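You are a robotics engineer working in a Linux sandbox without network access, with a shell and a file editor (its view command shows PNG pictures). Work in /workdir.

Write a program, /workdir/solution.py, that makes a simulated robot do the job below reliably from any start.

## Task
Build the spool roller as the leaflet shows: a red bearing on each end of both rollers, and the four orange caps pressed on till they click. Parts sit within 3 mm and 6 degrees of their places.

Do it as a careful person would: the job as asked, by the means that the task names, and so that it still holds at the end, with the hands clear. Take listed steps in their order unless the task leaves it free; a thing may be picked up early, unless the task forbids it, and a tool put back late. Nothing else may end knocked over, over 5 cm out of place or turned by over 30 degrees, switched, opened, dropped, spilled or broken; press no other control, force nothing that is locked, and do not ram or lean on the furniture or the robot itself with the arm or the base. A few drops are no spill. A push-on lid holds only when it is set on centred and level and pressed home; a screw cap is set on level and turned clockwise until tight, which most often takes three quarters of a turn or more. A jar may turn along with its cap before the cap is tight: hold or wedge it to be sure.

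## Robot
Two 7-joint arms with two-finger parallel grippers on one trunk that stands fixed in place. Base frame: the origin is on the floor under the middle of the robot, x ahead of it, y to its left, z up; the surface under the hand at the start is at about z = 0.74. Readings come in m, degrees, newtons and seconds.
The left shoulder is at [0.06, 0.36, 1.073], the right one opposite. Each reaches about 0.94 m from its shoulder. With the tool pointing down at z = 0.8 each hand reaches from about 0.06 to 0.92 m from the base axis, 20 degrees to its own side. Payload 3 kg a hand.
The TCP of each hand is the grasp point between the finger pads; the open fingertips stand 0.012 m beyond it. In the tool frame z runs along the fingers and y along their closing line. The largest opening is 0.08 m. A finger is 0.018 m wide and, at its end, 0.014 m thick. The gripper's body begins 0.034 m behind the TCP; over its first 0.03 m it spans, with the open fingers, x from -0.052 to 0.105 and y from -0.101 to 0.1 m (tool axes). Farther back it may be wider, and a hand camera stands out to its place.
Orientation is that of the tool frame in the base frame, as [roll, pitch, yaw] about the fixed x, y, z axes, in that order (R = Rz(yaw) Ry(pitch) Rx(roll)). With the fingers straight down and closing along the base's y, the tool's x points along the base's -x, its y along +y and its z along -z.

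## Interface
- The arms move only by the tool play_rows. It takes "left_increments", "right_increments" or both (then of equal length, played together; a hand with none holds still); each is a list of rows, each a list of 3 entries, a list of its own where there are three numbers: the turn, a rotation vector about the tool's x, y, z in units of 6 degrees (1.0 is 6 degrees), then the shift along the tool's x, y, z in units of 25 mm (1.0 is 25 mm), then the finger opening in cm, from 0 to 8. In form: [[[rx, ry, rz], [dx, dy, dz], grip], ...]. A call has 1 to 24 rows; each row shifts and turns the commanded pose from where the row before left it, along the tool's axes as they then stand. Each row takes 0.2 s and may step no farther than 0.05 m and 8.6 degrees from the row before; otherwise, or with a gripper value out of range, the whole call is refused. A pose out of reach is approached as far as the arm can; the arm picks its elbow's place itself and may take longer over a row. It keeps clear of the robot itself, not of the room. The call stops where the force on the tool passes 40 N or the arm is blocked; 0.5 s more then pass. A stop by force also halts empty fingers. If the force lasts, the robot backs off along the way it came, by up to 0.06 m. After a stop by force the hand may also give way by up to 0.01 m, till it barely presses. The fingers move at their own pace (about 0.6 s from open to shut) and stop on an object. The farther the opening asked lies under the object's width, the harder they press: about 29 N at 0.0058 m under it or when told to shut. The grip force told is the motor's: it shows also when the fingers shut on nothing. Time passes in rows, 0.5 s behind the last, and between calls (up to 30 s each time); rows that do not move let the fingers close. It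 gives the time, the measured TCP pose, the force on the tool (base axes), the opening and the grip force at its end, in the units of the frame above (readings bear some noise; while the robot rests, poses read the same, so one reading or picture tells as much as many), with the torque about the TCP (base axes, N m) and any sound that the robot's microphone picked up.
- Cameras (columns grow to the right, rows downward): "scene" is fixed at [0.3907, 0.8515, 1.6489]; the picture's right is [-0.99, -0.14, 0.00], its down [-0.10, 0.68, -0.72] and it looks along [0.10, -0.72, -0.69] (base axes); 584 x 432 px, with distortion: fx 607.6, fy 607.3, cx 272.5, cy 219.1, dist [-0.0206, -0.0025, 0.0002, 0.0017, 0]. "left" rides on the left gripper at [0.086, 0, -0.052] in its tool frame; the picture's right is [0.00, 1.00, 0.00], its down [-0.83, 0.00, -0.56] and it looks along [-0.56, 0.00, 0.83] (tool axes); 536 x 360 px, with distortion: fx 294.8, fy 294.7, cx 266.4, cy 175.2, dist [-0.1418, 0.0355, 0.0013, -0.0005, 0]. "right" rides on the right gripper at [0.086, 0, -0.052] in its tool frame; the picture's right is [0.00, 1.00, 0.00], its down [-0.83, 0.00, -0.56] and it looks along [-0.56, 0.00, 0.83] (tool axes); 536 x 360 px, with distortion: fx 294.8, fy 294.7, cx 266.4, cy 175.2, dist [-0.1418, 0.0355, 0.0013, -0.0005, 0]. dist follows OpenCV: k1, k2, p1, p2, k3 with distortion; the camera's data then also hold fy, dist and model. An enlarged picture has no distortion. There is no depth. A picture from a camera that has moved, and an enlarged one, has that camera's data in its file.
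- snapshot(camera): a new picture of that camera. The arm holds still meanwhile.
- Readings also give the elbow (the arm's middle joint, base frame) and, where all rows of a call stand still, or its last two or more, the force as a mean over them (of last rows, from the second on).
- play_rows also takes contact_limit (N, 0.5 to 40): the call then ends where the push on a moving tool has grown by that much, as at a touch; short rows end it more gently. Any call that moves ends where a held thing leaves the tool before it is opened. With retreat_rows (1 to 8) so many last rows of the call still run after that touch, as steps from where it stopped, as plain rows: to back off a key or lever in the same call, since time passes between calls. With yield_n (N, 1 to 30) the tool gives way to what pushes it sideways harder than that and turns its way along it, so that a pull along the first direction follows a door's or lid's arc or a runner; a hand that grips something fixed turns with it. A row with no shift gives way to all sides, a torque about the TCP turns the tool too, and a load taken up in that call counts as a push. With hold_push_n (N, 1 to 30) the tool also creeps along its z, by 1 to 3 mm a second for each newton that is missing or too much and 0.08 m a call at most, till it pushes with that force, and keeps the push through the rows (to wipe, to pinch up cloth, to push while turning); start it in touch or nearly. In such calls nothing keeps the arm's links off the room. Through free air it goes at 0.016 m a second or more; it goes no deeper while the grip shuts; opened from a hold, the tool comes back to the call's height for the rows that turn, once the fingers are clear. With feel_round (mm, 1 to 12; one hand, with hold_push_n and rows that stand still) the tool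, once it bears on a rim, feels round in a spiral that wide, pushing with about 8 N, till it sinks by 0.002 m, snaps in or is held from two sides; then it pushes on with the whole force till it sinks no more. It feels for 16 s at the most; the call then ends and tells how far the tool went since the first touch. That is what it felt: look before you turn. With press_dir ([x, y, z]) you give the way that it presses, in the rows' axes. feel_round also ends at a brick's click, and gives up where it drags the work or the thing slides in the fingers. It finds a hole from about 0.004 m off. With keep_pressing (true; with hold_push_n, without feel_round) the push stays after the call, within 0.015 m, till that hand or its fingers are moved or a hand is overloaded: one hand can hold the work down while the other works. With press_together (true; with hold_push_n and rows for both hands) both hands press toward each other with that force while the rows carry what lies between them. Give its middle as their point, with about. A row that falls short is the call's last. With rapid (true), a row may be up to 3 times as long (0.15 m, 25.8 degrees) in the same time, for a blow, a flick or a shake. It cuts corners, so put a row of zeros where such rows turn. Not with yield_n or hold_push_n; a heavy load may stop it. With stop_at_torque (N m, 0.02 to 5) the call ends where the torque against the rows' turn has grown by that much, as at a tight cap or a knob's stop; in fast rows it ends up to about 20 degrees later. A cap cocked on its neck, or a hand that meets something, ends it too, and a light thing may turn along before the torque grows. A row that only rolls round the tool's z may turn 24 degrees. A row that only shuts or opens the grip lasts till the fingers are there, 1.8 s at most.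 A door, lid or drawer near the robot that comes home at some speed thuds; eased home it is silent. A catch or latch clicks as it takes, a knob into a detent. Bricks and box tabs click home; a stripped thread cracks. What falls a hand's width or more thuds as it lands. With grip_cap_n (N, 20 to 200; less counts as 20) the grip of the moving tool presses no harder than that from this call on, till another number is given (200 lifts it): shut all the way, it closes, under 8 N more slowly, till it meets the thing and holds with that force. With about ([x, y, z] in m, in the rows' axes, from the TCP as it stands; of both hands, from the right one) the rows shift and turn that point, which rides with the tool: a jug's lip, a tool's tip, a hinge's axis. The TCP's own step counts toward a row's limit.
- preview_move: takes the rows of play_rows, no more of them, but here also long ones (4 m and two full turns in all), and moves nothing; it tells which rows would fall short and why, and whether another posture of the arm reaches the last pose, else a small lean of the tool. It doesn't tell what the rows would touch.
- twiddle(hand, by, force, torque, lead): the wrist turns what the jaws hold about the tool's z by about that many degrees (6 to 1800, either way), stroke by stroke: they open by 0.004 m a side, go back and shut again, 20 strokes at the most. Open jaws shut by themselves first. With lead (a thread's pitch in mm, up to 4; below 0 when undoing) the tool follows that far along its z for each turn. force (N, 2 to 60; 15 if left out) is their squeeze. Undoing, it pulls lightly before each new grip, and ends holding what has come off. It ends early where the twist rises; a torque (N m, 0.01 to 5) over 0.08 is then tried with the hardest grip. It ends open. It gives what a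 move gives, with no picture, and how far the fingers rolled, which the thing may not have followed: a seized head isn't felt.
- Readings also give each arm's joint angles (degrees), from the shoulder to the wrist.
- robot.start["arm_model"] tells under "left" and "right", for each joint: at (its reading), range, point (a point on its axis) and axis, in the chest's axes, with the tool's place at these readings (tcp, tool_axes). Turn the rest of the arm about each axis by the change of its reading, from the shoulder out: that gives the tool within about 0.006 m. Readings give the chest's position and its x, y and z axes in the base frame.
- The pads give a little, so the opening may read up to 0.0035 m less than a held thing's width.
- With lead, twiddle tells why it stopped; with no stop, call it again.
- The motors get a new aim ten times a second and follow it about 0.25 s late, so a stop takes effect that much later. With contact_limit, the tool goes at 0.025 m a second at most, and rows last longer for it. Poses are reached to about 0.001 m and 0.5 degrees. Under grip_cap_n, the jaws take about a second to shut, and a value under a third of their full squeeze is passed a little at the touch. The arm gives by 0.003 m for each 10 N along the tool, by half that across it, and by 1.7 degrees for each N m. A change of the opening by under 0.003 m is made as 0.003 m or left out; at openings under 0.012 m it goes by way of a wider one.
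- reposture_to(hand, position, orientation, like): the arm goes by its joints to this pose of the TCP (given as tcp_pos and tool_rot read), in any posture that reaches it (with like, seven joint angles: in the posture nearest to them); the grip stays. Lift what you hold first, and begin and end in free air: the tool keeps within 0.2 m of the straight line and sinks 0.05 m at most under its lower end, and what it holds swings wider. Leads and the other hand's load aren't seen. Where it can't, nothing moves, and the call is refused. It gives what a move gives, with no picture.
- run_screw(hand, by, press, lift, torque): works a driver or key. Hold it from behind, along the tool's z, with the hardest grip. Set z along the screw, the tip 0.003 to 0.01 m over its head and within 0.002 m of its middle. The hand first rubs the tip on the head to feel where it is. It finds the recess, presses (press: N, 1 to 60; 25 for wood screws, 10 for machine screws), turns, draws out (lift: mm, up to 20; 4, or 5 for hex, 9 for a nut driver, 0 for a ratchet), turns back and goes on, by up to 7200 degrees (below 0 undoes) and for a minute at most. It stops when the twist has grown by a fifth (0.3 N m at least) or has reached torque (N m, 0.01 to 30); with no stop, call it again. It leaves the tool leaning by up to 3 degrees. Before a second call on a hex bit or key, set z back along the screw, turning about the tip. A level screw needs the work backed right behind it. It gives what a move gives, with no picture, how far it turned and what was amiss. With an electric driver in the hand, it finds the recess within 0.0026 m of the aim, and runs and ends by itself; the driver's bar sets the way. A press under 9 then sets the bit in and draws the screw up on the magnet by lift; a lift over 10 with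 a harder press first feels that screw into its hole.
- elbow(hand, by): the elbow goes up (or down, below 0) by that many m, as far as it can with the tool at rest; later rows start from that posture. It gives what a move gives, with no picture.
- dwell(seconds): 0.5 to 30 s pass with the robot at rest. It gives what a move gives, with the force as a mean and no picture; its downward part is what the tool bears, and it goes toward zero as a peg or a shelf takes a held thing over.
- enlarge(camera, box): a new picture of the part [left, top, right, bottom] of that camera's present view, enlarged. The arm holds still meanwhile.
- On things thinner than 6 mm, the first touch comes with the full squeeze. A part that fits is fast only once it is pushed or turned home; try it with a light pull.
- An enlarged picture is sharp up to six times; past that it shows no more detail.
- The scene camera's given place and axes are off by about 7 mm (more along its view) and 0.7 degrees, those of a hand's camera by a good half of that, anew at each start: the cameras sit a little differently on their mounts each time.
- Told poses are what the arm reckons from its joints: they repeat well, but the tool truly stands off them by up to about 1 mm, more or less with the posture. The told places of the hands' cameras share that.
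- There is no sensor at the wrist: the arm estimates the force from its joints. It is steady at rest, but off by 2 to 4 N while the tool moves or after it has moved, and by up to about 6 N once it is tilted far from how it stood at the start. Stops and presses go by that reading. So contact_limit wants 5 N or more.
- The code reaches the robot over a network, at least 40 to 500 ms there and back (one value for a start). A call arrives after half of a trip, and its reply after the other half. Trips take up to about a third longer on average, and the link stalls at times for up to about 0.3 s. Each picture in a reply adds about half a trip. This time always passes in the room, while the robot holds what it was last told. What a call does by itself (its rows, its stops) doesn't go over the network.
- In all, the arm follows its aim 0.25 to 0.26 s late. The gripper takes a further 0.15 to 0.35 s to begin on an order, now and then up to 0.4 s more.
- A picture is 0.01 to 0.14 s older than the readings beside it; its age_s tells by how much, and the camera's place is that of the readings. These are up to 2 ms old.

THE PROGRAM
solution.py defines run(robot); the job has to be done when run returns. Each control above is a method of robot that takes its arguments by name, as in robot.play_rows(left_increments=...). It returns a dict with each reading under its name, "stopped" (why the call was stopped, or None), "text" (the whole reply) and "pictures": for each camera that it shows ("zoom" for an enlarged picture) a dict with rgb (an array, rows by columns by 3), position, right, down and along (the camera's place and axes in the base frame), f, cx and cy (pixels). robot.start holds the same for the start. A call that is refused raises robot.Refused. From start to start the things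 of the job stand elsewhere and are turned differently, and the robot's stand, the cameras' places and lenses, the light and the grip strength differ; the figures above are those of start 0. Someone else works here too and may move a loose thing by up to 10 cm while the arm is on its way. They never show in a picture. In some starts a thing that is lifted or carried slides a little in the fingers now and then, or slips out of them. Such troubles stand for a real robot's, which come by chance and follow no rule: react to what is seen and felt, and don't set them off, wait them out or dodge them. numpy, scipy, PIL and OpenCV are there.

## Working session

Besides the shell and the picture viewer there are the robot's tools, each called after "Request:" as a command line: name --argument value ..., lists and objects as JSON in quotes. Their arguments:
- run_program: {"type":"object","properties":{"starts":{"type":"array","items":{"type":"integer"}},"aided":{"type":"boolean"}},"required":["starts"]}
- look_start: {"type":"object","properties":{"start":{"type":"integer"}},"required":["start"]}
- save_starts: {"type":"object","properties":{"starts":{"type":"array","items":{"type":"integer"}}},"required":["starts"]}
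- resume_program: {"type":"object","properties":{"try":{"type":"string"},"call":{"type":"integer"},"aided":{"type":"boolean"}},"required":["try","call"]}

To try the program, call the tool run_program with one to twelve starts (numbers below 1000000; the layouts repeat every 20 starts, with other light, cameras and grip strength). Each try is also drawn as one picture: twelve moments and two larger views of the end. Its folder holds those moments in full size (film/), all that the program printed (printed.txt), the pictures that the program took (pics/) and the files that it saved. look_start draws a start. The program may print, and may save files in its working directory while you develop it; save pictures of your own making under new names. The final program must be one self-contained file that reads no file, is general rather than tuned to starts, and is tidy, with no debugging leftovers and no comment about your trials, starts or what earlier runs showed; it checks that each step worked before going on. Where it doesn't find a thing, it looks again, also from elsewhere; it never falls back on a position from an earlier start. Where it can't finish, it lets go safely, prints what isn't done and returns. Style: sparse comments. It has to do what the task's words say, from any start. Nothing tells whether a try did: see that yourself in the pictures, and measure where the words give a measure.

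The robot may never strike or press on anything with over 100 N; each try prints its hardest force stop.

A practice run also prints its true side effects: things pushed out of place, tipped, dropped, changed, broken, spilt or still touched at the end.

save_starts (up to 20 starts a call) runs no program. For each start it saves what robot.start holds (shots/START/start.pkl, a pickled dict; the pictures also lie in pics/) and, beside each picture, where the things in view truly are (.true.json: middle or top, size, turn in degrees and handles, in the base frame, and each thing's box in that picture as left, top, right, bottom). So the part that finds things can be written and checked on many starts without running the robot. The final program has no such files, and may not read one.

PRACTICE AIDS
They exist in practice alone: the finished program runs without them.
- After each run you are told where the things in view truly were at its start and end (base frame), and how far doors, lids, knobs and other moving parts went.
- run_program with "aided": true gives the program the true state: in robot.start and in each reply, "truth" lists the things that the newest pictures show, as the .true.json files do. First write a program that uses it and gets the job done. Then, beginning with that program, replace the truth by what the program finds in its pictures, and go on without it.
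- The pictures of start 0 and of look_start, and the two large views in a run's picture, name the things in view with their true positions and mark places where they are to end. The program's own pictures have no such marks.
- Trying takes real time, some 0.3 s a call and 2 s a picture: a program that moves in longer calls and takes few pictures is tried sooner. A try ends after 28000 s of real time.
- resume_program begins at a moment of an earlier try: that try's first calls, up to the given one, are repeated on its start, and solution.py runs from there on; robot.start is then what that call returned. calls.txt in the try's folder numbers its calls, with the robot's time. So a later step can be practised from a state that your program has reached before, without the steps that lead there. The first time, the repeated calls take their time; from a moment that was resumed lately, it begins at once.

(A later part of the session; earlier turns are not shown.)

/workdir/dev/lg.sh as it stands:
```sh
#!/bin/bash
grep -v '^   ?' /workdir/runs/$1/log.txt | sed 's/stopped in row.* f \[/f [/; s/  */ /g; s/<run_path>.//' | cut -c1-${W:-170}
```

Request:
run_program --starts '[401,402,403,409,419,404,405,408,410,414,416,418]' --aided false

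```text
start 401: the program ran to its end; ended at 506 s after 340 calls; force stops 0; side effects: none; picture: runs/025_start401/film.png
truly, at the start (base frame, m): white roller middle [0.51, 0.075, 0.771], turned -178.0 degrees; white roller middle [0.51, -0.335, 0.771], turned -178.0 degrees; red ball bearing middle [0.435, 0.02, 0.765], turned 180.0 degrees; red ball bearing middle [0.435, 0.1, 0.765], turned 180.0 degrees; red ball bearing middle [0.435, -0.28, 0.765], turned 180.0 degrees; red ball bearing middle [0.435, -0.36, 0.765], turned 180.0 degrees; orange bearing cap middle [0.296, -0.131, 0.753], turned 179.0 degrees; orange bearing cap middle [0.417, 0.176, 0.758], turned 96.0 degrees; orange bearing cap middle [0.334, -0.289, 0.758], turned -88.0 degrees; orange bearing cap middle [0.31, -0.349, 0.758], turned 170.0 degrees; leaflet middle [0.716, -0.126, 0.873], turned -95.0 degrees; black roller frame middle [0.43, -0.13, 0.769], turned -90.0 degrees; spool roller kit board middle [0.43, -0.13, 0.753], turned -90.0 degrees; blue cloth middle [0.614, 0.315, 0.763], its own corners [[0.537, 0.339, 0.741], [0.544, 0.226, 0.747], [0.691, 0.349, 0.741], [0.598, 0.377, 0.758]], 21% lying open
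truly, at the end (base frame, m): white roller middle [0.388, -0.13, 0.78], turned 0.0 degrees; white roller middle [0.472, -0.13, 0.78], turned 0.0 degrees; red ball bearing middle [0.388, -0.081, 0.78], turned -2.0 degrees; red ball bearing middle [0.472, -0.081, 0.78], turned -2.0 degrees; red ball bearing middle [0.472, -0.18, 0.78], turned -180.0 degrees; red ball bearing middle [0.388, -0.18, 0.78], turned 173.0 degrees; orange bearing cap middle [0.388, -0.081, 0.787], turned -90.0 degrees; orange bearing cap middle [0.388, -0.18, 0.787], turned 90.0 degrees; orange bearing cap middle [0.472, -0.18, 0.787], turned 90.0 degrees; orange bearing cap middle [0.472, -0.081, 0.787], turned -90.0 degrees; leaflet middle [0.716, -0.126, 0.873], turned -95.0 degrees; black roller frame middle [0.43, -0.13, 0.769], turned -90.0 degrees; spool roller kit board middle [0.43, -0.13, 0.753], turned -90.0 degrees; blue cloth middle [0.614, 0.315, 0.763], its own corners [[0.537, 0.339, 0.741], [0.544, 0.226, 0.747], [0.691, 0.349, 0.741], [0.598, 0.377, 0.758]], 21% lying open
The spool roller is built.

start 402: the program ran to its end; ended at 457 s after 310 calls; force stops 1, the hardest at 42 N; side effects: none; picture: runs/025_start402/film.png
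truly, at the start (base frame, m): white roller middle [0.56, 0.175, 0.771], turned -178.0 degrees; white roller middle [0.56, -0.235, 0.771], turned -178.0 degrees; red ball bearing middle [0.485, 0.12, 0.765], turned -180.0 degrees; red ball bearing middle [0.485, 0.2, 0.765], turned -180.0 degrees; red ball bearing middle [0.485, -0.18, 0.765], turned -180.0 degrees; red ball bearing middle [0.485, -0.26, 0.765], turned -180.0 degrees; orange bearing cap middle [0.342, 0.084, 0.754], turned 180.0 degrees; orange bearing cap middle [0.355, 0.226, 0.758], turned -146.0 degrees; orange bearing cap middle [0.366, -0.189, 0.758], turned 179.0 degrees; orange bearing cap middle [0.333, -0.336, 0.753], turned 178.0 degrees; black roller frame middle [0.48, -0.03, 0.769], turned -90.0 degrees; spool roller kit board middle [0.48, -0.03, 0.753], turned -90.0 degrees; leaflet middle [0.766, -0.143, 0.873], turned -102.0 degrees; blue cloth middle [0.664, 0.415, 0.763], its own corners [[0.587, 0.439, 0.741], [0.594, 0.326, 0.747], [0.741, 0.449, 0.741], [0.648, 0.477, 0.758]], 21% lying open
truly, at the end (base frame, m): white roller middle [0.438, -0.029, 0.78], turned 0.0 degrees; white roller middle [0.522, -0.029, 0.78], turned -180.0 degrees; red ball bearing middle [0.522, 0.019, 0.78], turned -5.0 degrees; red ball bearing middle [0.438, 0.019, 0.78], turned -176.0 degrees; red ball bearing middle [0.438, -0.079, 0.78], turned 2.0 degrees; red ball bearing middle [0.522, -0.08, 0.78], turned -162.0 degrees; orange bearing cap middle [0.438, -0.08, 0.787], turned 90.0 degrees; orange bearing cap middle [0.522, -0.08, 0.787], turned 90.0 degrees; orange bearing cap middle [0.522, 0.019, 0.787], turned -90.0 degrees; orange bearing cap middle [0.438, 0.019, 0.787], turned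 -90.0 degrees; black roller frame middle [0.48, -0.03, 0.769], turned -90.0 degrees; spool roller kit board middle [0.48, -0.03, 0.753], turned -90.0 degrees; leaflet middle [0.766, -0.143, 0.873], turned -102.0 degrees; blue cloth middle [0.664, 0.415, 0.763], its own corners [[0.587, 0.439, 0.741], [0.594, 0.326, 0.747], [0.741, 0.449, 0.741], [0.648, 0.477, 0.758]], 21% lying open
The spool roller is built.

start 403: the program ran to its end; ended at 520 s after 315 calls; force stops 0; side effects: none; picture: runs/025_start403/film.png
truly, at the start (base frame, m): white roller middle [0.51, 0.125, 0.771], turned -177.0 degrees; white roller middle [0.51, -0.285, 0.771], turned -177.0 degrees; red ball bearing middle [0.435, 0.07, 0.765], turned -179.0 degrees; red ball bearing middle [0.435, 0.15, 0.765], turned -179.0 degrees; red ball bearing middle [0.435, -0.23, 0.765], turned -179.0 degrees; red ball bearing middle [0.435, -0.31, 0.765], turned -179.0 degrees; orange bearing cap middle [0.309, 0.083, 0.758], turned 171.0 degrees; orange bearing cap middle [0.435, 0.181, 0.758], turned 82.0 degrees; orange bearing cap middle [0.28, -0.239, 0.752], turned 142.0 degrees; orange bearing cap middle [0.324, -0.314, 0.758], turned 121.0 degrees; leaflet middle [0.722, 0.007, 0.873], turned -82.0 degrees; black roller frame middle [0.43, -0.08, 0.769], turned -90.0 degrees; spool roller kit board middle [0.43, -0.08, 0.753], turned -90.0 degrees; blue cloth middle [0.614, 0.365, 0.763], its own corners [[0.537, 0.388, 0.741], [0.544, 0.276, 0.747], [0.691, 0.399, 0.741], [0.598, 0.426, 0.758]], 21% lying open
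truly, at the end (base frame, m): white roller middle [0.388, -0.082, 0.78], turned 0.0 degrees; white roller middle [0.472, -0.08, 0.78], turned 0.0 degrees; red ball bearing middle [0.472, -0.13, 0.78], turned 173.0 degrees; red ball bearing middle [0.388, -0.13, 0.78], turned 151.0 degrees; orange bearing cap middle [0.472, -0.13, 0.787], turned 90.0 degrees; orange bearing cap middle [0.388, -0.13, 0.787], turned 90.0 degrees; orange bearing cap middle [0.388, -0.031, 0.787], turned -90.0 degrees; orange bearing cap middle [0.472, -0.031, 0.787], turned -90.0 degrees; leaflet middle [0.722, 0.007, 0.873], turned -82.0 degrees; black roller frame middle [0.43, -0.081, 0.769], turned -90.0 degrees; spool roller kit board middle [0.43, -0.08, 0.753], turned -90.0 degrees; blue cloth middle [0.614, 0.365, 0.763], its own corners [[0.537, 0.388, 0.741], [0.544, 0.276, 0.747], [0.691, 0.399, 0.741], [0.598, 0.426, 0.758]], 21% lying open
The spool roller is built.

start 409: the program ran to its end; ended at 521 s after 339 calls; force stops 0; side effects: none; picture: runs/025_start409/film.png
truly, at the start (base frame, m): white roller middle [0.56, 0.175, 0.771], turned -179.0 degrees; white roller middle [0.56, -0.235, 0.771], turned -179.0 degrees; red ball bearing middle [0.485, 0.12, 0.765], turned 179.0 degrees; red ball bearing middle [0.485, 0.2, 0.765], turned 179.0 degrees; red ball bearing middle [0.485, -0.18, 0.765], turned 179.0 degrees; red ball bearing middle [0.485, -0.26, 0.765], turned 179.0 degrees; orange bearing cap middle [0.367, 0.09, 0.758], turned -119.0 degrees; orange bearing cap middle [0.511, 0.294, 0.757], turned 90.0 degrees; orange bearing cap middle [0.381, -0.183, 0.758], turned -48.0 degrees; orange bearing cap middle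 [0.496, -0.287, 0.758], turned 91.0 degrees; leaflet middle [0.767, 0.04, 0.873], turned -97.0 degrees; blue cloth middle [0.664, 0.415, 0.763], its own corners [[0.587, 0.439, 0.741], [0.594, 0.326, 0.747], [0.741, 0.449, 0.741], [0.648, 0.477, 0.758]], 21% lying open; black roller frame middle [0.48, -0.03, 0.769], turned -90.0 degrees; spool roller kit board middle [0.48, -0.03, 0.753], turned -90.0 degrees
truly, at the end (base frame, m): white roller middle [0.438, -0.03, 0.78], turned 0.0 degrees; white roller middle [0.522, -0.03, 0.78], turned 180.0 degrees; red ball bearing middle [0.522, 0.019, 0.78], turned -25.0 degrees; red ball bearing middle [0.438, 0.019, 0.78], turned 0.0 degrees; orange bearing cap middle [0.522, -0.08, 0.787], turned 90.0 degrees; orange bearing cap middle [0.438, -0.08, 0.787], turned 90.0 degrees; orange bearing cap middle [0.438, 0.019, 0.787], turned -90.0 degrees; orange bearing cap middle [0.522, 0.019, 0.787], turned -90.0 degrees; leaflet middle [0.767, 0.04, 0.873], turned -97.0 degrees; blue cloth middle [0.664, 0.415, 0.763], its own corners [[0.587, 0.439, 0.741], [0.594, 0.326, 0.747], [0.741, 0.449, 0.741], [0.648, 0.477, 0.758]], 21% lying open; black roller frame middle [0.48, -0.03, 0.769], turned -90.0 degrees; spool roller kit board middle [0.48, -0.03, 0.753], turned -90.0 degrees
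The spool roller is built.

start 419: the program ran to its end; ended at 462 s after 326 calls; force stops 0; side effects: none; picture: runs/025_start419/film.png
truly, at the start (base frame, m): white roller middle [0.51, 0.225, 0.771], turned -179.0 degrees; white roller middle [0.51, -0.185, 0.771], turned -179.0 degrees; red ball bearing middle [0.435, 0.17, 0.765], turned 179.0 degrees; red ball bearing middle [0.435, 0.25, 0.765], turned 179.0 degrees; red ball bearing middle [0.435, -0.13, 0.765], turned 179.0 degrees; red ball bearing middle [0.435, -0.21, 0.765], turned 179.0 degrees; orange bearing cap middle [0.299, 0.111, 0.756], turned 155.0 degrees; orange bearing cap middle [0.402, 0.29, 0.758], turned -82.0 degrees; orange bearing cap middle [0.36, -0.13, 0.764], turned -90.0 degrees; orange bearing cap middle [0.34, -0.257, 0.758], turned -147.0 degrees; leaflet middle [0.709, -0.071, 0.873], turned -86.0 degrees; black roller frame middle [0.43, 0.02, 0.769], turned -90.0 degrees; spool roller kit board middle [0.43, 0.02, 0.753], turned -90.0 degrees; blue cloth middle [0.614, 0.465, 0.763], its own corners [[0.537, 0.489, 0.741], [0.544, 0.376, 0.747], [0.691, 0.499, 0.741], [0.598, 0.527, 0.758]], 21% lying open
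truly, at the end (base frame, m): white roller middle [0.388, 0.021, 0.78], turned 0.0 degrees; white roller middle [0.472, 0.021, 0.78], turned 0.0 degrees; red ball bearing middle [0.388, 0.069, 0.78], turned -1.0 degrees; red ball bearing middle [0.472, -0.029, 0.78], turned 86.0 degrees; orange bearing cap middle [0.388, 0.069, 0.787], turned 90.0 degrees; orange bearing cap middle [0.388, -0.029, 0.787], turned 90.0 degrees; orange bearing cap middle [0.472, -0.03, 0.787], turned -90.0 degrees; orange bearing cap middle [0.472, 0.069, 0.787], turned -90.0 degrees; leaflet middle [0.709, -0.071, 0.873], turned -86.0 degrees; black roller frame middle [0.43, 0.02, 0.769], turned -90.0 degrees; spool roller kit board middle [0.43, 0.02, 0.753], turned -90.0 degrees; blue cloth middle [0.614, 0.465, 0.763], its own corners [[0.537, 0.489, 0.741], [0.544, 0.376, 0.747], [0.691, 0.499, 0.741], [0.598, 0.527, 0.758]], 21% lying open
Starting a step over: a bearing slipped out of the right hand.
The spool roller is built.

start 404: the program ran to its end; ended at 443 s after 311 calls; force stops 0; side effects: none; picture: runs/025_start404/film.png
truly, at the start (base frame, m): white roller middle [0.61, 0.275, 0.771], turned -178.0 degrees; white roller middle [0.61, -0.135, 0.771], turned -178.0 degrees; red ball bearing middle [0.535, 0.22, 0.765], turned 180.0 degrees; red ball bearing middle [0.535, 0.3, 0.765], turned 180.0 degrees; red ball bearing middle [0.535, -0.08, 0.765], turned 180.0 degrees; red ball bearing middle [0.535, -0.16, 0.765], turned 180.0 degrees; orange bearing cap middle [0.451, 0.187, 0.758], turned 21.0 degrees; orange bearing cap middle [0.442, 0.327, 0.758], turned -132.0 degrees; orange bearing cap middle [0.481, -0.095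, 0.758], turned -151.0 degrees; orange bearing cap middle [0.487, -0.209, 0.758], turned 12.0 degrees; leaflet middle [0.795, -0.01, 0.873], turned -93.0 degrees; blue cloth middle [0.714, 0.515, 0.763], its own corners [[0.637, 0.538, 0.741], [0.644, 0.426, 0.747], [0.791, 0.549, 0.741], [0.698, 0.576, 0.758]], 21% lying open; black roller frame middle [0.53, 0.07, 0.769], turned -90.0 degrees; spool roller kit board middle [0.53, 0.07, 0.753], turned -90.0 degrees
truly, at the end (base frame, m): white roller middle [0.488, 0.07, 0.78], turned 180.0 degrees; white roller middle [0.571, 0.07, 0.78], turned 0.0 degrees; red ball bearing middle [0.572, 0.119, 0.78], turned 4.0 degrees; red ball bearing middle [0.488, 0.119, 0.78], turned -176.0 degrees; orange bearing cap middle [0.488, 0.02, 0.787], turned 90.0 degrees; orange bearing cap middle [0.572, 0.02, 0.787], turned 90.0 degrees; orange bearing cap middle [0.488, 0.119, 0.787], turned -90.0 degrees; orange bearing cap middle [0.572, 0.119, 0.787], turned -90.0 degrees; leaflet middle [0.795, -0.01, 0.873], turned -93.0 degrees; blue cloth middle [0.714, 0.515, 0.763], its own corners [[0.637, 0.538, 0.741], [0.644, 0.426, 0.747], [0.791, 0.549, 0.741], [0.698, 0.576, 0.758]], 21% lying open; black roller frame middle [0.53, 0.07, 0.769], turned -90.0 degrees; spool roller kit board middle [0.53, 0.07, 0.753], turned -90.0 degrees
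The spool roller is built.

start 405: the program ran to its end; ended at 733 s after 497 calls; force stops 0; side effects: none; picture: runs/025_start405/film.png
truly, at the start (base frame, m): white roller middle [0.61, 0.125, 0.771], turned -178.0 degrees; white roller middle [0.61, -0.285, 0.771], turned -178.0 degrees; red ball bearing middle [0.535, 0.07, 0.765], turned 180.0 degrees; red ball bearing middle [0.535, 0.15, 0.765], turned 180.0 degrees; red ball bearing middle [0.535, -0.23, 0.765], turned 180.0 degrees; red ball bearing middle [0.535, -0.31, 0.765], turned 180.0 degrees; orange bearing cap middle [0.519, 0.021, 0.758], turned 89.0 degrees; orange bearing cap middle [0.434, 0.166, 0.758], turned -76.0 degrees; orange bearing cap middle [0.422, -0.24, 0.758], turned 6.0 degrees; orange bearing cap middle [0.481, -0.345, 0.758], turned 85.0 degrees; black roller frame middle [0.53, -0.08, 0.769], turned -90.0 degrees; spool roller kit board middle [0.53, -0.08, 0.753], turned -90.0 degrees; blue cloth middle [0.714, 0.365, 0.763], its own corners [[0.637, 0.389, 0.741], [0.644, 0.276, 0.747], [0.791, 0.399, 0.741], [0.698, 0.427, 0.758]], 21% lying open; leaflet middle [0.824, -0.135, 0.873], turned -84.0 degrees
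truly, at the end (base frame, m): white roller middle [0.488, -0.079, 0.78], turned 0.0 degrees; white roller middle [0.572, -0.079, 0.78], turned -180.0 degrees; red ball bearing middle [0.488, -0.031, 0.78], turned 112.0 degrees; red ball bearing middle [0.572, -0.031, 0.78], turned -178.0 degrees; red ball bearing middle [0.572, -0.129, 0.78], turned -173.0 degrees; red ball bearing middle [0.488, -0.129, 0.78], turned 0.0 degrees; orange bearing cap middle [0.488, -0.129, 0.787], turned 90.0 degrees; orange bearing cap middle [0.572, -0.129, 0.787], turned 90.0 degrees; orange bearing cap middle [0.488, -0.031, 0.787], turned -90.0 degrees; orange bearing cap middle [0.572, -0.031, 0.787], turned -90.0 degrees; black roller frame middle [0.53, -0.08, 0.769], turned -90.0 degrees; spool roller kit board middle [0.53, -0.08, 0.753], turned -90.0 degrees; blue cloth middle [0.714, 0.365, 0.763], its own corners [[0.637, 0.389, 0.741], [0.644, 0.276, 0.747], [0.791, 0.399, 0.741], [0.698, 0.427, 0.758]], 21% lying open; leaflet middle [0.824, -0.135, 0.873], turned -84.0 degrees
Starting a step over: a bearing slipped out of the right hand.
Starting a step over: the left hand missed a cap.
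Starting a step over: the cap in the right hand cannot be made out.
Starting a step over: a cap slipped out of the right hand.
Starting a step over: a cap slipped out of the left hand.
The spool roller is built.

start 408: the program ran to its end; ended at 484 s after 337 calls; force stops 0; side effects: none; picture: runs/025_start408/film.png
truly, at the start (base frame, m): white roller middle [0.56, 0.225, 0.771], turned -178.0 degrees; white roller middle [0.56, -0.185, 0.771], turned -178.0 degrees; red ball bearing middle [0.485, 0.17, 0.765], turned -179.0 degrees; red ball bearing middle [0.485, 0.25, 0.765], turned -179.0 degrees; red ball bearing middle [0.485, -0.13, 0.765], turned -179.0 degrees; red ball bearing middle [0.485, -0.21, 0.765], turned -179.0 degrees; orange bearing cap middle [0.524, 0.138, 0.758], turned 107.0 degrees; orange bearing cap middle [0.437, 0.307, 0.758], turned 136.0 degrees; orange bearing cap middle [0.41, -0.13, 0.764], turned -90.0 degrees; orange bearing cap middle [0.34, -0.222, 0.754], turned 180.0 degrees; blue cloth middle [0.664, 0.465, 0.763], its own corners [[0.587, 0.489, 0.741], [0.594, 0.376, 0.747], [0.741, 0.499, 0.741], [0.648, 0.527, 0.758]], 21% lying open; black roller frame middle [0.48, 0.02, 0.769], turned -90.0 degrees; leaflet middle [0.766, 0.144, 0.873], turned -96.0 degrees; spool roller kit board middle [0.48, 0.02, 0.753], turned -90.0 degrees
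truly, at the end (base frame, m): white roller middle [0.438, 0.021, 0.78], turned 0.0 degrees; white roller middle [0.522, 0.022, 0.78], turned -180.0 degrees; red ball bearing middle [0.521, 0.07, 0.78], turned -165.0 degrees; red ball bearing middle [0.438, 0.07, 0.78], turned -1.0 degrees; red ball bearing middle [0.522, -0.028, 0.78], turned -175.0 degrees; red ball bearing middle [0.438, -0.029, 0.78], turned 179.0 degrees; orange bearing cap middle [0.522, 0.07, 0.787], turned -90.0 degrees; orange bearing cap middle [0.438, -0.029, 0.787], turned 90.0 degrees; orange bearing cap middle [0.522, -0.029, 0.787], turned -90.0 degrees; orange bearing cap middle [0.438, 0.07, 0.787], turned -90.0 degrees; blue cloth middle [0.664, 0.465, 0.763], its own corners [[0.587, 0.489, 0.741], [0.594, 0.376, 0.747], [0.741, 0.499, 0.741], [0.648, 0.527, 0.758]], 21% lying open; black roller frame middle [0.48, 0.021, 0.769], turned -90.0 degrees; leaflet middle [0.766, 0.144, 0.873], turned -96.0 degrees; spool roller kit board middle [0.48, 0.02, 0.753], turned -90.0 degrees
Starting a step over: a cap is no longer where it was.
The spool roller is built.

start 410: the program ran to its end; ended at 449 s after 275 calls; force stops 0; side effects: none; picture: runs/025_start410/film.png
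truly, at the start (base frame, m): white roller middle [0.66, 0.125, 0.771], turned -178.0 degrees; white roller middle [0.66, -0.285, 0.771], turned -178.0 degrees; red ball bearing middle [0.585, 0.07, 0.765], turned 180.0 degrees; red ball bearing middle [0.585, 0.15, 0.765], turned 180.0 degrees; red ball bearing middle [0.585, -0.23, 0.765], turned 180.0 degrees; red ball bearing middle [0.585, -0.31, 0.765], turned 180.0 degrees; orange bearing cap middle [0.508, 0.036, 0.758], turned -88.0 degrees; orange bearing cap middle [0.484, 0.17, 0.758], turned 1.0 degrees; orange bearing cap middle [0.51, -0.23, 0.764], turned -90.0 degrees; orange bearing cap middle [0.51, -0.358, 0.758], turned -146.0 degrees; black roller frame middle [0.58, -0.08, 0.769], turned -90.0 degrees; spool roller kit board middle [0.58, -0.08, 0.753], turned -90.0 degrees; blue cloth middle [0.764, 0.365, 0.763], its own corners [[0.687, 0.389, 0.741], [0.694, 0.276, 0.747], [0.841, 0.399, 0.741], [0.748, 0.427, 0.758]], 21% lying open
truly, at the end (base frame, m): white roller middle [0.538, -0.079, 0.78], turned 0.0 degrees; white roller middle [0.622, -0.079, 0.78], turned -180.0 degrees; red ball bearing middle [0.622, -0.031, 0.78], turned -177.0 degrees; red ball bearing middle [0.538, -0.031, 0.78], turned -1.0 degrees; red ball bearing middle [0.538, -0.129, 0.78], turned 177.0 degrees; red ball bearing middle [0.622, -0.129, 0.78], turned -178.0 degrees; orange bearing cap middle [0.538, -0.129, 0.787], turned 90.0 degrees; orange bearing cap middle [0.622, -0.031, 0.787], turned 90.0 degrees; orange bearing cap middle [0.622, -0.129, 0.787], turned -90.0 degrees; orange bearing cap middle [0.538, -0.031, 0.787], turned -90.0 degrees; black roller frame middle [0.58, -0.08, 0.769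], turned -90.0 degrees; spool roller kit board middle [0.58, -0.08, 0.753], turned -90.0 degrees; blue cloth middle [0.764, 0.365, 0.763], its own corners [[0.687, 0.389, 0.741], [0.694, 0.276, 0.747], [0.841, 0.399, 0.741], [0.748, 0.427, 0.758]], 21% lying open
The spool roller is built.

start 414: the program ran to its end; ended at 769 s after 492 calls; force stops 1, the hardest at 40 N; side effects: none; picture: runs/025_start414/film.png
truly, at the start (base frame, m): white roller middle [0.56, 0.125, 0.771], turned -180.0 degrees; white roller middle [0.56, -0.285, 0.771], turned -179.0 degrees; red ball bearing middle [0.485, 0.07, 0.765], turned 179.0 degrees; red ball bearing middle [0.485, 0.15, 0.765], turned 179.0 degrees; red ball bearing middle [0.485, -0.23, 0.765], turned 179.0 degrees; red ball bearing middle [0.485, -0.31, 0.765], turned 179.0 degrees; orange bearing cap middle [0.347, -0.03, 0.756], turned -180.0 degrees; orange bearing cap middle [0.344, 0.148, 0.755], turned 169.0 degrees; orange bearing cap middle [0.38, -0.238, 0.758], turned -151.0 degrees; orange bearing cap middle [0.48, -0.355, 0.758], turned 151.0 degrees; leaflet middle [0.768, -0.042, 0.873], turned -84.0 degrees; black roller frame middle [0.48, -0.08, 0.769], turned -90.0 degrees; blue cloth middle [0.664, 0.365, 0.763], its own corners [[0.587, 0.389, 0.741], [0.594, 0.276, 0.747], [0.741, 0.399, 0.741], [0.648, 0.427, 0.758]], 21% lying open; spool roller kit board middle [0.48, -0.08, 0.753], turned -90.0 degrees
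truly, at the end (base frame, m): white roller middle [0.437, -0.27, 0.787], turned 180.0 degrees; white roller middle [0.521, -0.269, 0.787], turned 0.0 degrees; red ball bearing middle [0.437, -0.221, 0.787], turned -12.0 degrees; red ball bearing middle [0.521, -0.319, 0.787], turned 27.0 degrees; red ball bearing middle [0.437, -0.319, 0.787], turned 7.0 degrees; orange bearing cap middle [0.437, -0.319, 0.794], turned 90.0 degrees; orange bearing cap middle [0.521, -0.319, 0.794], turned 90.0 degrees; orange bearing cap middle [0.521, -0.221, 0.794], turned -90.0 degrees; orange bearing cap middle [0.437, -0.221, 0.794], turned -90.0 degrees; leaflet middle [0.768, -0.042, 0.873], turned -84.0 degrees; black roller frame middle [0.479, -0.27, 0.776], turned -90.0 degrees; blue cloth middle [0.664, 0.365, 0.763], its own corners [[0.587, 0.389, 0.741], [0.594, 0.276, 0.747], [0.741, 0.399, 0.741], [0.648, 0.427, 0.758]], 21% lying open; spool roller kit board middle [0.48, -0.08, 0.753], turned -90.0 degrees
Starting a step over: a cap is no longer where it was.
Starting a step over: a part is out of place.
Starting a step over: a part is out of place.
Starting a step over: a part is out of place.
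Starting a step over: the frame cannot be made out.
Starting a step over: the right arm cannot reach its goal.
Giving up: the work makes no headway.
Giving up: the right arm cannot reach its goal.
Not done: roller

start 416: the program ran to its end; ended at 441 s after 285 calls; force stops 0; side effects: none; picture: runs/025_start416/film.png
truly, at the start (base frame, m): white roller middle [0.61, 0.125, 0.771], turned -179.0 degrees; white roller middle [0.61, -0.285, 0.771], turned -179.0 degrees; red ball bearing middle [0.535, 0.07, 0.765], turned 179.0 degrees; red ball bearing middle [0.535, 0.15, 0.765], turned 179.0 degrees; red ball bearing middle [0.535, -0.23, 0.765], turned 179.0 degrees; red ball bearing middle [0.535, -0.31, 0.765], turned 179.0 degrees; orange bearing cap middle [0.387, -0.03, 0.752], turned -168.0 degrees; orange bearing cap middle [0.431, 0.278, 0.746], turned 90.0 degrees; orange bearing cap middle [0.386, -0.232, 0.746], turned 16.0 degrees; orange bearing cap middle [0.417, -0.321, 0.758], turned 167.0 degrees; black roller frame middle [0.53, -0.08, 0.769], turned -90.0 degrees; blue cloth middle [0.714, 0.365, 0.763], its own corners [[0.637, 0.389, 0.741], [0.644, 0.276, 0.747], [0.791, 0.399, 0.741], [0.698, 0.427, 0.758]], 21% lying open; spool roller kit board middle [0.53, -0.08, 0.753], turned -90.0 degrees; leaflet middle [0.827, -0.192, 0.873], turned -105.0 degrees
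truly, at the end (base frame, m): white roller middle [0.488, -0.078, 0.78], turned 180.0 degrees; white roller middle [0.572, -0.079, 0.78], turned 0.0 degrees; red ball bearing middle [0.572, -0.031, 0.78], turned 1.0 degrees; red ball bearing middle [0.489, -0.03, 0.78], turned -178.0 degrees; red ball bearing middle [0.572, -0.129, 0.78], turned 173.0 degrees; red ball bearing middle [0.488, -0.128, 0.78], turned -177.0 degrees; orange bearing cap middle [0.488, -0.129, 0.787], turned 90.0 degrees; orange bearing cap middle [0.572, -0.129, 0.787], turned -90.0 degrees; orange bearing cap middle [0.572, -0.031, 0.787], turned -90.0 degrees; orange bearing cap middle [0.488, -0.03, 0.787], turned -90.0 degrees; black roller frame middle [0.53, -0.08, 0.769], turned -90.0 degrees; blue cloth middle [0.714, 0.365, 0.763], its own corners [[0.637, 0.389, 0.741], [0.644, 0.276, 0.747], [0.791, 0.399, 0.741], [0.698, 0.427, 0.758]], 21% lying open; spool roller kit board middle [0.53, -0.08, 0.753], turned -90.0 degrees; leaflet middle [0.827, -0.192, 0.873], turned -105.0 degrees
The spool roller is built.

start 418: the program ran to its end; ended at 521 s after 298 calls; force stops 0; side effects: none; picture: runs/025_start418/film.png
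truly, at the start (base frame, m): white roller middle [0.56, 0.125, 0.771], turned -180.0 degrees; white roller middle [0.56, -0.285, 0.771], turned -180.0 degrees; red ball bearing middle [0.485, 0.07, 0.765], turned 179.0 degrees; red ball bearing middle [0.485, 0.15, 0.765], turned 179.0 degrees; red ball bearing middle [0.485, -0.23, 0.765], turned 179.0 degrees; red ball bearing middle [0.485, -0.31, 0.765], turned 179.0 degrees; orange bearing cap middle [0.51, 0.025, 0.758], turned -88.0 degrees; orange bearing cap middle [0.332, 0.174, 0.752], turned -159.0 degrees; orange bearing cap middle [0.41, -0.23, 0.764], turned -90.0 degrees; orange bearing cap middle [0.441, -0.349, 0.758], turned 67.0 degrees; leaflet middle [0.736, -0.199, 0.873], turned -87.0 degrees; black roller frame middle [0.48, -0.08, 0.769], turned -90.0 degrees; spool roller kit board middle [0.48, -0.08, 0.753], turned -90.0 degrees; blue cloth middle [0.664, 0.365, 0.763], its own corners [[0.587, 0.389, 0.741], [0.594, 0.276, 0.747], [0.741, 0.399, 0.741], [0.648, 0.427, 0.758]], 21% lying open
truly, at the end (base frame, m): white roller middle [0.438, -0.079, 0.78], turned 0.0 degrees; white roller middle [0.522, -0.079, 0.78], turned 0.0 degrees; red ball bearing middle [0.438, -0.031, 0.78], turned -2.0 degrees; red ball bearing middle [0.438, -0.129, 0.78], turned 175.0 degrees; red ball bearing middle [0.522, -0.129, 0.78], turned 173.0 degrees; orange bearing cap middle [0.438, -0.13, 0.787], turned 90.0 degrees; orange bearing cap middle [0.438, -0.031, 0.787], turned -90.0 degrees; orange bearing cap middle [0.522, -0.13, 0.787], turned -90.0 degrees; orange bearing cap middle [0.522, -0.031, 0.787], turned -90.0 degrees; leaflet middle [0.736, -0.199, 0.873], turned -87.0 degrees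; black roller frame middle [0.48, -0.08, 0.769], turned -90.0 degrees; spool roller kit board middle [0.48, -0.08, 0.753], turned -90.0 degrees; blue cloth middle [0.664, 0.365, 0.763], its own corners [[0.587, 0.389, 0.741], [0.594, 0.276, 0.747], [0.741, 0.399, 0.741], [0.648, 0.427, 0.758]], 21% lying open
The spool roller is built.
```

```bash
cd /workdir && W=150 dev/lg.sh 025_start414 | awk '/=== filled cap/{c++} c>=4' | head -50; echo; for d in runs/025_*; do echo $d $(W=150 dev/lg.sh $(basename $d) | awk '/=== filled cap/{c++} c>=4' | grep 'offset roller' | head -2| sed 's/offset roller//'); done
```

```text
=== filled cap -1 -1
right frame [-0.18 -0.25 0. 0.14] 0.97
right offset roller [-2.25 3.42 -0.28 0.4 -0. -0.66] 0.27
right offset cap [-0.19 0.26 -0.15 -0.9 0.22 0.07] 0.97
right offset cap [-0.3 0.19 -0.04 -0.95 -0.37 0.04] 0.95
left frame [-0.35 -0.04 -0.04 0.1 ] 0.65
left offset roller [ 0.15 0.37 -0.1 0.61 -0. 0.15] 0.91
left offset cap [ 0.12 -0.1 -0.44 0.76 1.42 -0.36] 0.94
left offset cap [ 0.13 -0.2 -0.47 0.99 -1.1 0.31] 0.94
TROUBLE Trouble: a part is out of place
left sees roller [-42.24 2.58 28.69] tilt 89.0 
right sees roller [-42.52 0.58 27.05] tilt 89.0 
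left frame [-0.56 -0.05 -0.01 -0.01] 0.81
left offset roller [ 0.05 0.17 -0.26 0.53 0. 0.34] 0.87
=== filled roller -1 0
left frame [-0.19 -0.08 -0.01 0.11] 0.81
left offset roller [ 0.02 0.28 -0.11 0.69 -0. 0.12] 0.91
left offset cap [ 0.11 -0.25 -0.57 0.8 1.46 -0.39] 0.92
left offset cap [ 0.14 -0.27 -0.53 0.96 -1.01 0.28] 0.96
right frame [-0.13 -0.11 0.16 0.15] 0.95
right offset roller [-2.01 3.96 -0.38 -0.09 0. -1.11] 0.39
right offset cap [-0.24 0.32 -0.17 -0.98 0.37 0.11] 0.94
right offset cap [-0.36 0.26 -0.1 -0.85 -0.26 0.03] 0.97
TROUBLE Trouble: a part is out of place
left sees roller [-41.96 2.34 28.33] tilt 90.0 
right sees roller [-42.39 1.51 26.66] tilt 90.0 
left frame [-0.32 -0.19 -0.02 -0.09] 0.8
left offset roller [ 0.16 0.03 -0.23 0.51 0. 0.35] 0.87
=== filled roller -1 0
left frame [-0.31 0.01 -0.13 0.15] 0.81
left offset roller [ 0.01 0.25 -0.13 0.7 -0. 0.07] 0.9
left offset cap [ 0.13 -0.22 -0.58 0.91 1.61 -0.43] 0.93
left offset cap [ 0.13 -0.22 -0.49 0.93 -0.87 0.18] 0.94
right frame [-0.22 -0.18 0.17 0.11] 0.93
right offset roller [-1.56 3.51 -0.39 0.21 -0. -1.31] 0.47
right offset cap [-0.14 0.32 -0.12 -0.86 0.14 0.06] 0.96
right offset cap [-0.28 0.26 0.01 -0.87 -0.34 -0.01] 0.95
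TROUBLE Trouble: a part is out of place
left sees roller [-42.13 3.81 28.25] tilt 89.0 
right sees roller [-42.48 2.24 26.23] tilt 90.0 
plan right roller [-42.48 2.24 26.23] cost -19.9 0.0 lean 0 twist 15
right recheck [ 0. 0.28 -0. 0.2 1.11 0.17] 0.84 0.5
 truth 
right at grasp [-0.34 0.14 0.21 -0.1 -0.12 -0.17]
right grip roller w 19.2 for 20
right frame [ 0.08 2.05 -0.35 -2.24] 0.29
TROUBLE Trouble: the frame cannot be made out
right lay down [ -50. -190. 14.5] lean 0.16
right go error [ 0.79 2.91 -2.42 -0.2 0.12 0.11]
right go error [ 0.69 2.71 -2.32 -0.3 0.12 0.11]

runs/025_start401 left [ 0.25 0.37 -0.12 1. -0. 0.44] 0.89 right [-0.49 2.07 -0.24 0.24 -0. 0.03] 0.57
runs/025_start402 left [ 0.41 0.16 -0.07 0.83 0. 0.37] 0.92 right [-0.23 1.42 -0.02 -0.79 0. 0.24] 0.89
runs/025_start403 left [ 0.2 -0.13 -0. -0.13 -0. 0.07] 0.9 right [-0.14 -0.46 -0.03 -0.73 -0. 0.39] 0.88
runs/025_start404 right [ 0. 1.39 -0.11 -0.81 -0. 0.27] 0.92 left [-0.06 0.44 -0.09 0.75 0. 0.3 ] 0.91
runs/025_start405 right [-1.5 3.11 -0.22 0.89 -0. -1.41] 0.48 left [ 0.16 0.11 -0.08 0.75 -0. 0.14] 0.92
runs/025_start408 left [-0.07 0.67 -0.13 0.75 -0. 0.26] 0.92 right [-0.59 2.06 -0.21 0. -0. -0.2 ] 0.7
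runs/025_start409 right [-2.15 2.92 -0.34 0.65 0. -1.41] 0.38 left [ 0.33 0.01 -0.11 0.56 0. 0.07] 0.92
runs/025_start410 left [ 0.28 -0.11 -0.01 -0.25 0. -0.11] 0.9 right [-0.19 1.42 -0.04 -0.59 0. 0.15] 0.83
runs/025_start414 right [-2.25 3.42 -0.28 0.4 -0. -0.66] 0.27 left [ 0.15 0.37 -0.1 0.61 -0. 0.15] 0.91
runs/025_start416 right [-0.28 1.7 -0.31 -0.23 -0. -0.12] 0.68 left [ 0.23 0.38 -0.07 0.72 0. 0.15] 0.9
runs/025_start418 right [ 0.01 1.87 -0.01 0.68 -0. -0.23] 0.88 left [ 0.06 0.24 -0.09 0.93 -0. 0.16] 0.9
runs/025_start419 right [-0.36 1.47 -0.07 -0.29 -0. 0.2 ] 0.9 left [-0.18 0.3 -0.13 0.92 0. 0.32] 0.92
```

```bash
cd /workdir && W=150 dev/lg.sh 025_start405 | grep -v 'sees\|bare' | awk '/=== filled/{c++} c>=2' | grep -B7 -A3 TROUBLE | head -90; cat dev/show.py
```

```text
=== filled bearing 1 -1
plan right bearing [ 5.33 -230.62 13. ] cost 0.1 0.0 lean 1 twist 15
right recheck [-0.04 0.33 0.03 1.35 -0.33 -0.38] 0.91 0.86
 truth 
right at grasp [ 0.14 0.58 -0.04 0.1 0.18 -0.27]
right grip bearing w 24.9 for 26
right heard None stop f [ 1.8 -3.6 -0.2] t 174.0
TROUBLE Trouble: a bearing slipped out of the right hand
plan right bearing [ 4.5 -230.9 12.97] cost 4.8 0.0 lean 1 twist -164
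right recheck [ 1.39 0.13 0.02 -0.2 0.25 -0.65] 0.92 0.88
 truth 
--
left offset cap [-0.35 -0.32 0.18 0.98 -0.04 0.08] 0.98
=== filled cap 1 1
plan left cap [-96.11 246.7 6.3 ] cost 1.0 1.0 lean 0 twist -2
left recheck [ 0.34 0.17 1.13 0.75 -0.1 0.02] 0.99 0.98
 truth 
left at grasp [-0.09 -0.28 -0.15 -0. -0.1 0.08]
left grip cap w 0.0 for 48
TROUBLE Trouble: the left hand missed a cap
plan right cap [-107.72 -159.9 6.3 ] cost 1.5 1.0 lean 0 twist -69
right recheck [-0.33 0.14 1.03 1.18 -0.02 0.01] 0.99 0.97
 truth 
right at grasp [-0.08 0.45 -0.41 0.2 0.2 0.18]
right grip cap w 47.5 for 48
pass at -70 190 [-133.0, -19.5, 131.9, 146.4, 79.0, 61.3, -156.4]
right in hand [17. -0.44 0.45 -0.36 12.93 0.26] 0.3
TROUBLE Trouble: the cap in the right hand cannot be made out
right lay down [ -85. -196.4 6.8] lean 0.1
right go error [ 0.91 -0.18 -4.6 0. -0.1 -0.02]
right go error [ 2.21 -0.39 -2. 0.1 -0.1 0.18]
plan right cap [ -84.77 -193.49 6.3 ] cost 1.0 1.0 lean 0 twist 15
right recheck [-0.07 0.14 0.37 1.55 -0.05 0.3 ] 0.98 0.83
 truth 
right at grasp [ 0.03 0.06 -0.41 0. -0.1 0.06]
right grip cap w 47.5 for 48
right heard None stop f [ 1.9 -1.6 -0.1] t 436.5
TROUBLE Trouble: a cap slipped out of the right hand
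plan right cap [ -70.53 -184.93 6.3 ] cost 1.0 1.0 lean 0 twist 15
right recheck [ 0.2 0.12 0.41 1.48 -0.2 0.22] 0.97 0.84
 truth 
--
left lay down [-80.47 125.47 6.8 ] lean 0.28
plan left cap [-86.15 129.97 6.3 ] cost 3.2 1.0 lean 0 twist -150
left recheck [ 0.08 0.18 0.64 0.67 -0.03 0.19] 1.0 0.97
 truth 
left at grasp [-0.24 -0.35 0.55 0. 0.2 -0.19]
left grip cap w 47.5 for 48
left heard None stop f [-0.4 0.5 0.8] t 627.9
TROUBLE Trouble: a cap slipped out of the left hand
plan left cap [-88.91 146.07 6.3 ] cost 2.7 1.0 lean 0 twist -108
left recheck [-0.18 0.21 0.59 1.09 0.03 -0.22] 0.99 0.94
 truth 
# show.py cols scale files...   draws saved views with their fitted outline
from off import *
def loadv(path):
    vs, m, T = pickle.load(open(path, 'rb')); out = []; arm = FakeArm()
    for d in vs:
        arm.__dict__.update({k: d[k] for k in ('reading', 'width', 'kit', 'mount', 'gains', 'side')})
        out.append(View(arm, cv2.imdecode(d['rgb'], 1), d['f'], d['centre']))
    return out, m and globals()[m], T
if __name__ == '__main__':
    ims = []; k = float(sys.argv[2])
    for f in sys.argv[3:]:
        vs, M, T = loadv(f)
        for v in vs:
            im = (255 * (v.rgb / 255) ** float(os.environ.get('G', 0.8))).astype(np.uint8)
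            if M: overlay(v, moved(T, M.solids(v, T)), moved(T, M.covers), img=im)
            cv2.putText(im, '/'.join(f.split('/')[-2:])[:-4], (3, 12), 0, 0.45, (255, 255, 0))
            ims.append(cv2.resize(im, None, fx=k, fy=k, interpolation=cv2.INTER_AREA))
            if os.environ.get('MASK'): ims.append(cv2.resize((255 * v.image(M or globals()[os.environ['MASK']])).astype(np.uint8), None, fx=k, fy=k, interpolation=cv2.INTER_AREA))
    sheet(ims, int(sys.argv[1]))
```

```bash
cd /workdir && f=$(ls runs/025_start414/v*offset* | tail -21 | head -1); ls runs/025_start414/v*.pkl | tail -45 | tr '\n' ' ' | sed 's#runs/025_start414/##g'; ls runs/025_start409/v*.pkl | tail -9| tr '\n' ' '; ls runs/025_start405/v*.pkl | grep hand | tr '\n' ' '
```

```text
v050_offset.pkl v051_recheck.pkl v052_survey.pkl v053_recheck.pkl v054_hand.pkl v055_frame.pkl v056_hand.pkl v057_offset.pkl v058_offset.pkl v059_frame.pkl v060_offset.pkl v061_offset.pkl v062_offset.pkl v063_frame.pkl v064_offset.pkl v065_offset.pkl v066_offset.pkl v067_survey.pkl v068_survey.pkl v069_frame.pkl v070_offset.pkl v071_frame.pkl v072_offset.pkl v073_offset.pkl v074_offset.pkl v075_frame.pkl v076_offset.pkl v077_offset.pkl v078_offset.pkl v079_survey.pkl v080_survey.pkl v081_frame.pkl v082_offset.pkl v083_frame.pkl v084_offset.pkl v085_offset.pkl v086_offset.pkl v087_frame.pkl v088_offset.pkl v089_offset.pkl v090_offset.pkl v091_survey.pkl v092_survey.pkl v093_recheck.pkl v094_frame.pkl runs/025_start409/v055_offset.pkl runs/025_start409/v056_frame.pkl runs/025_start409/v057_offset.pkl runs/025_start409/v058_offset.pkl runs/025_start409/v059_offset.pkl runs/025_start409/v060_frame.pkl runs/025_start409/v061_offset.pkl runs/025_start409/v062_offset.pkl runs/025_start409/v063_offset.pkl runs/025_start405/v006_hand.pkl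 runs/025_start405/v010_hand.pkl runs/025_start405/v014_hand.pkl runs/025_start405/v018_hand.pkl runs/025_start405/v022_hand.pkl runs/025_start405/v029_hand.pkl runs/025_start405/v032_hand.pkl runs/025_start405/v034_hand.pkl runs/025_start405/v041_hand.pkl runs/025_start405/v048_hand.pkl runs/025_start405/v050_hand.pkl runs/025_start405/v054_hand.pkl runs/025_start405/v056_hand.pkl runs/025_start405/v065_hand.pkl runs/025_start405/v067_hand.pkl 
```

```bash
cd /workdir && python3 dev/show.py 2 1.0 runs/025_start414/v060_offset.pkl runs/025_start414/v064_offset.pkl runs/025_start409/v057_offset.pkl runs/025_start405/v041_hand.pkl
```

```text
(no output)
```

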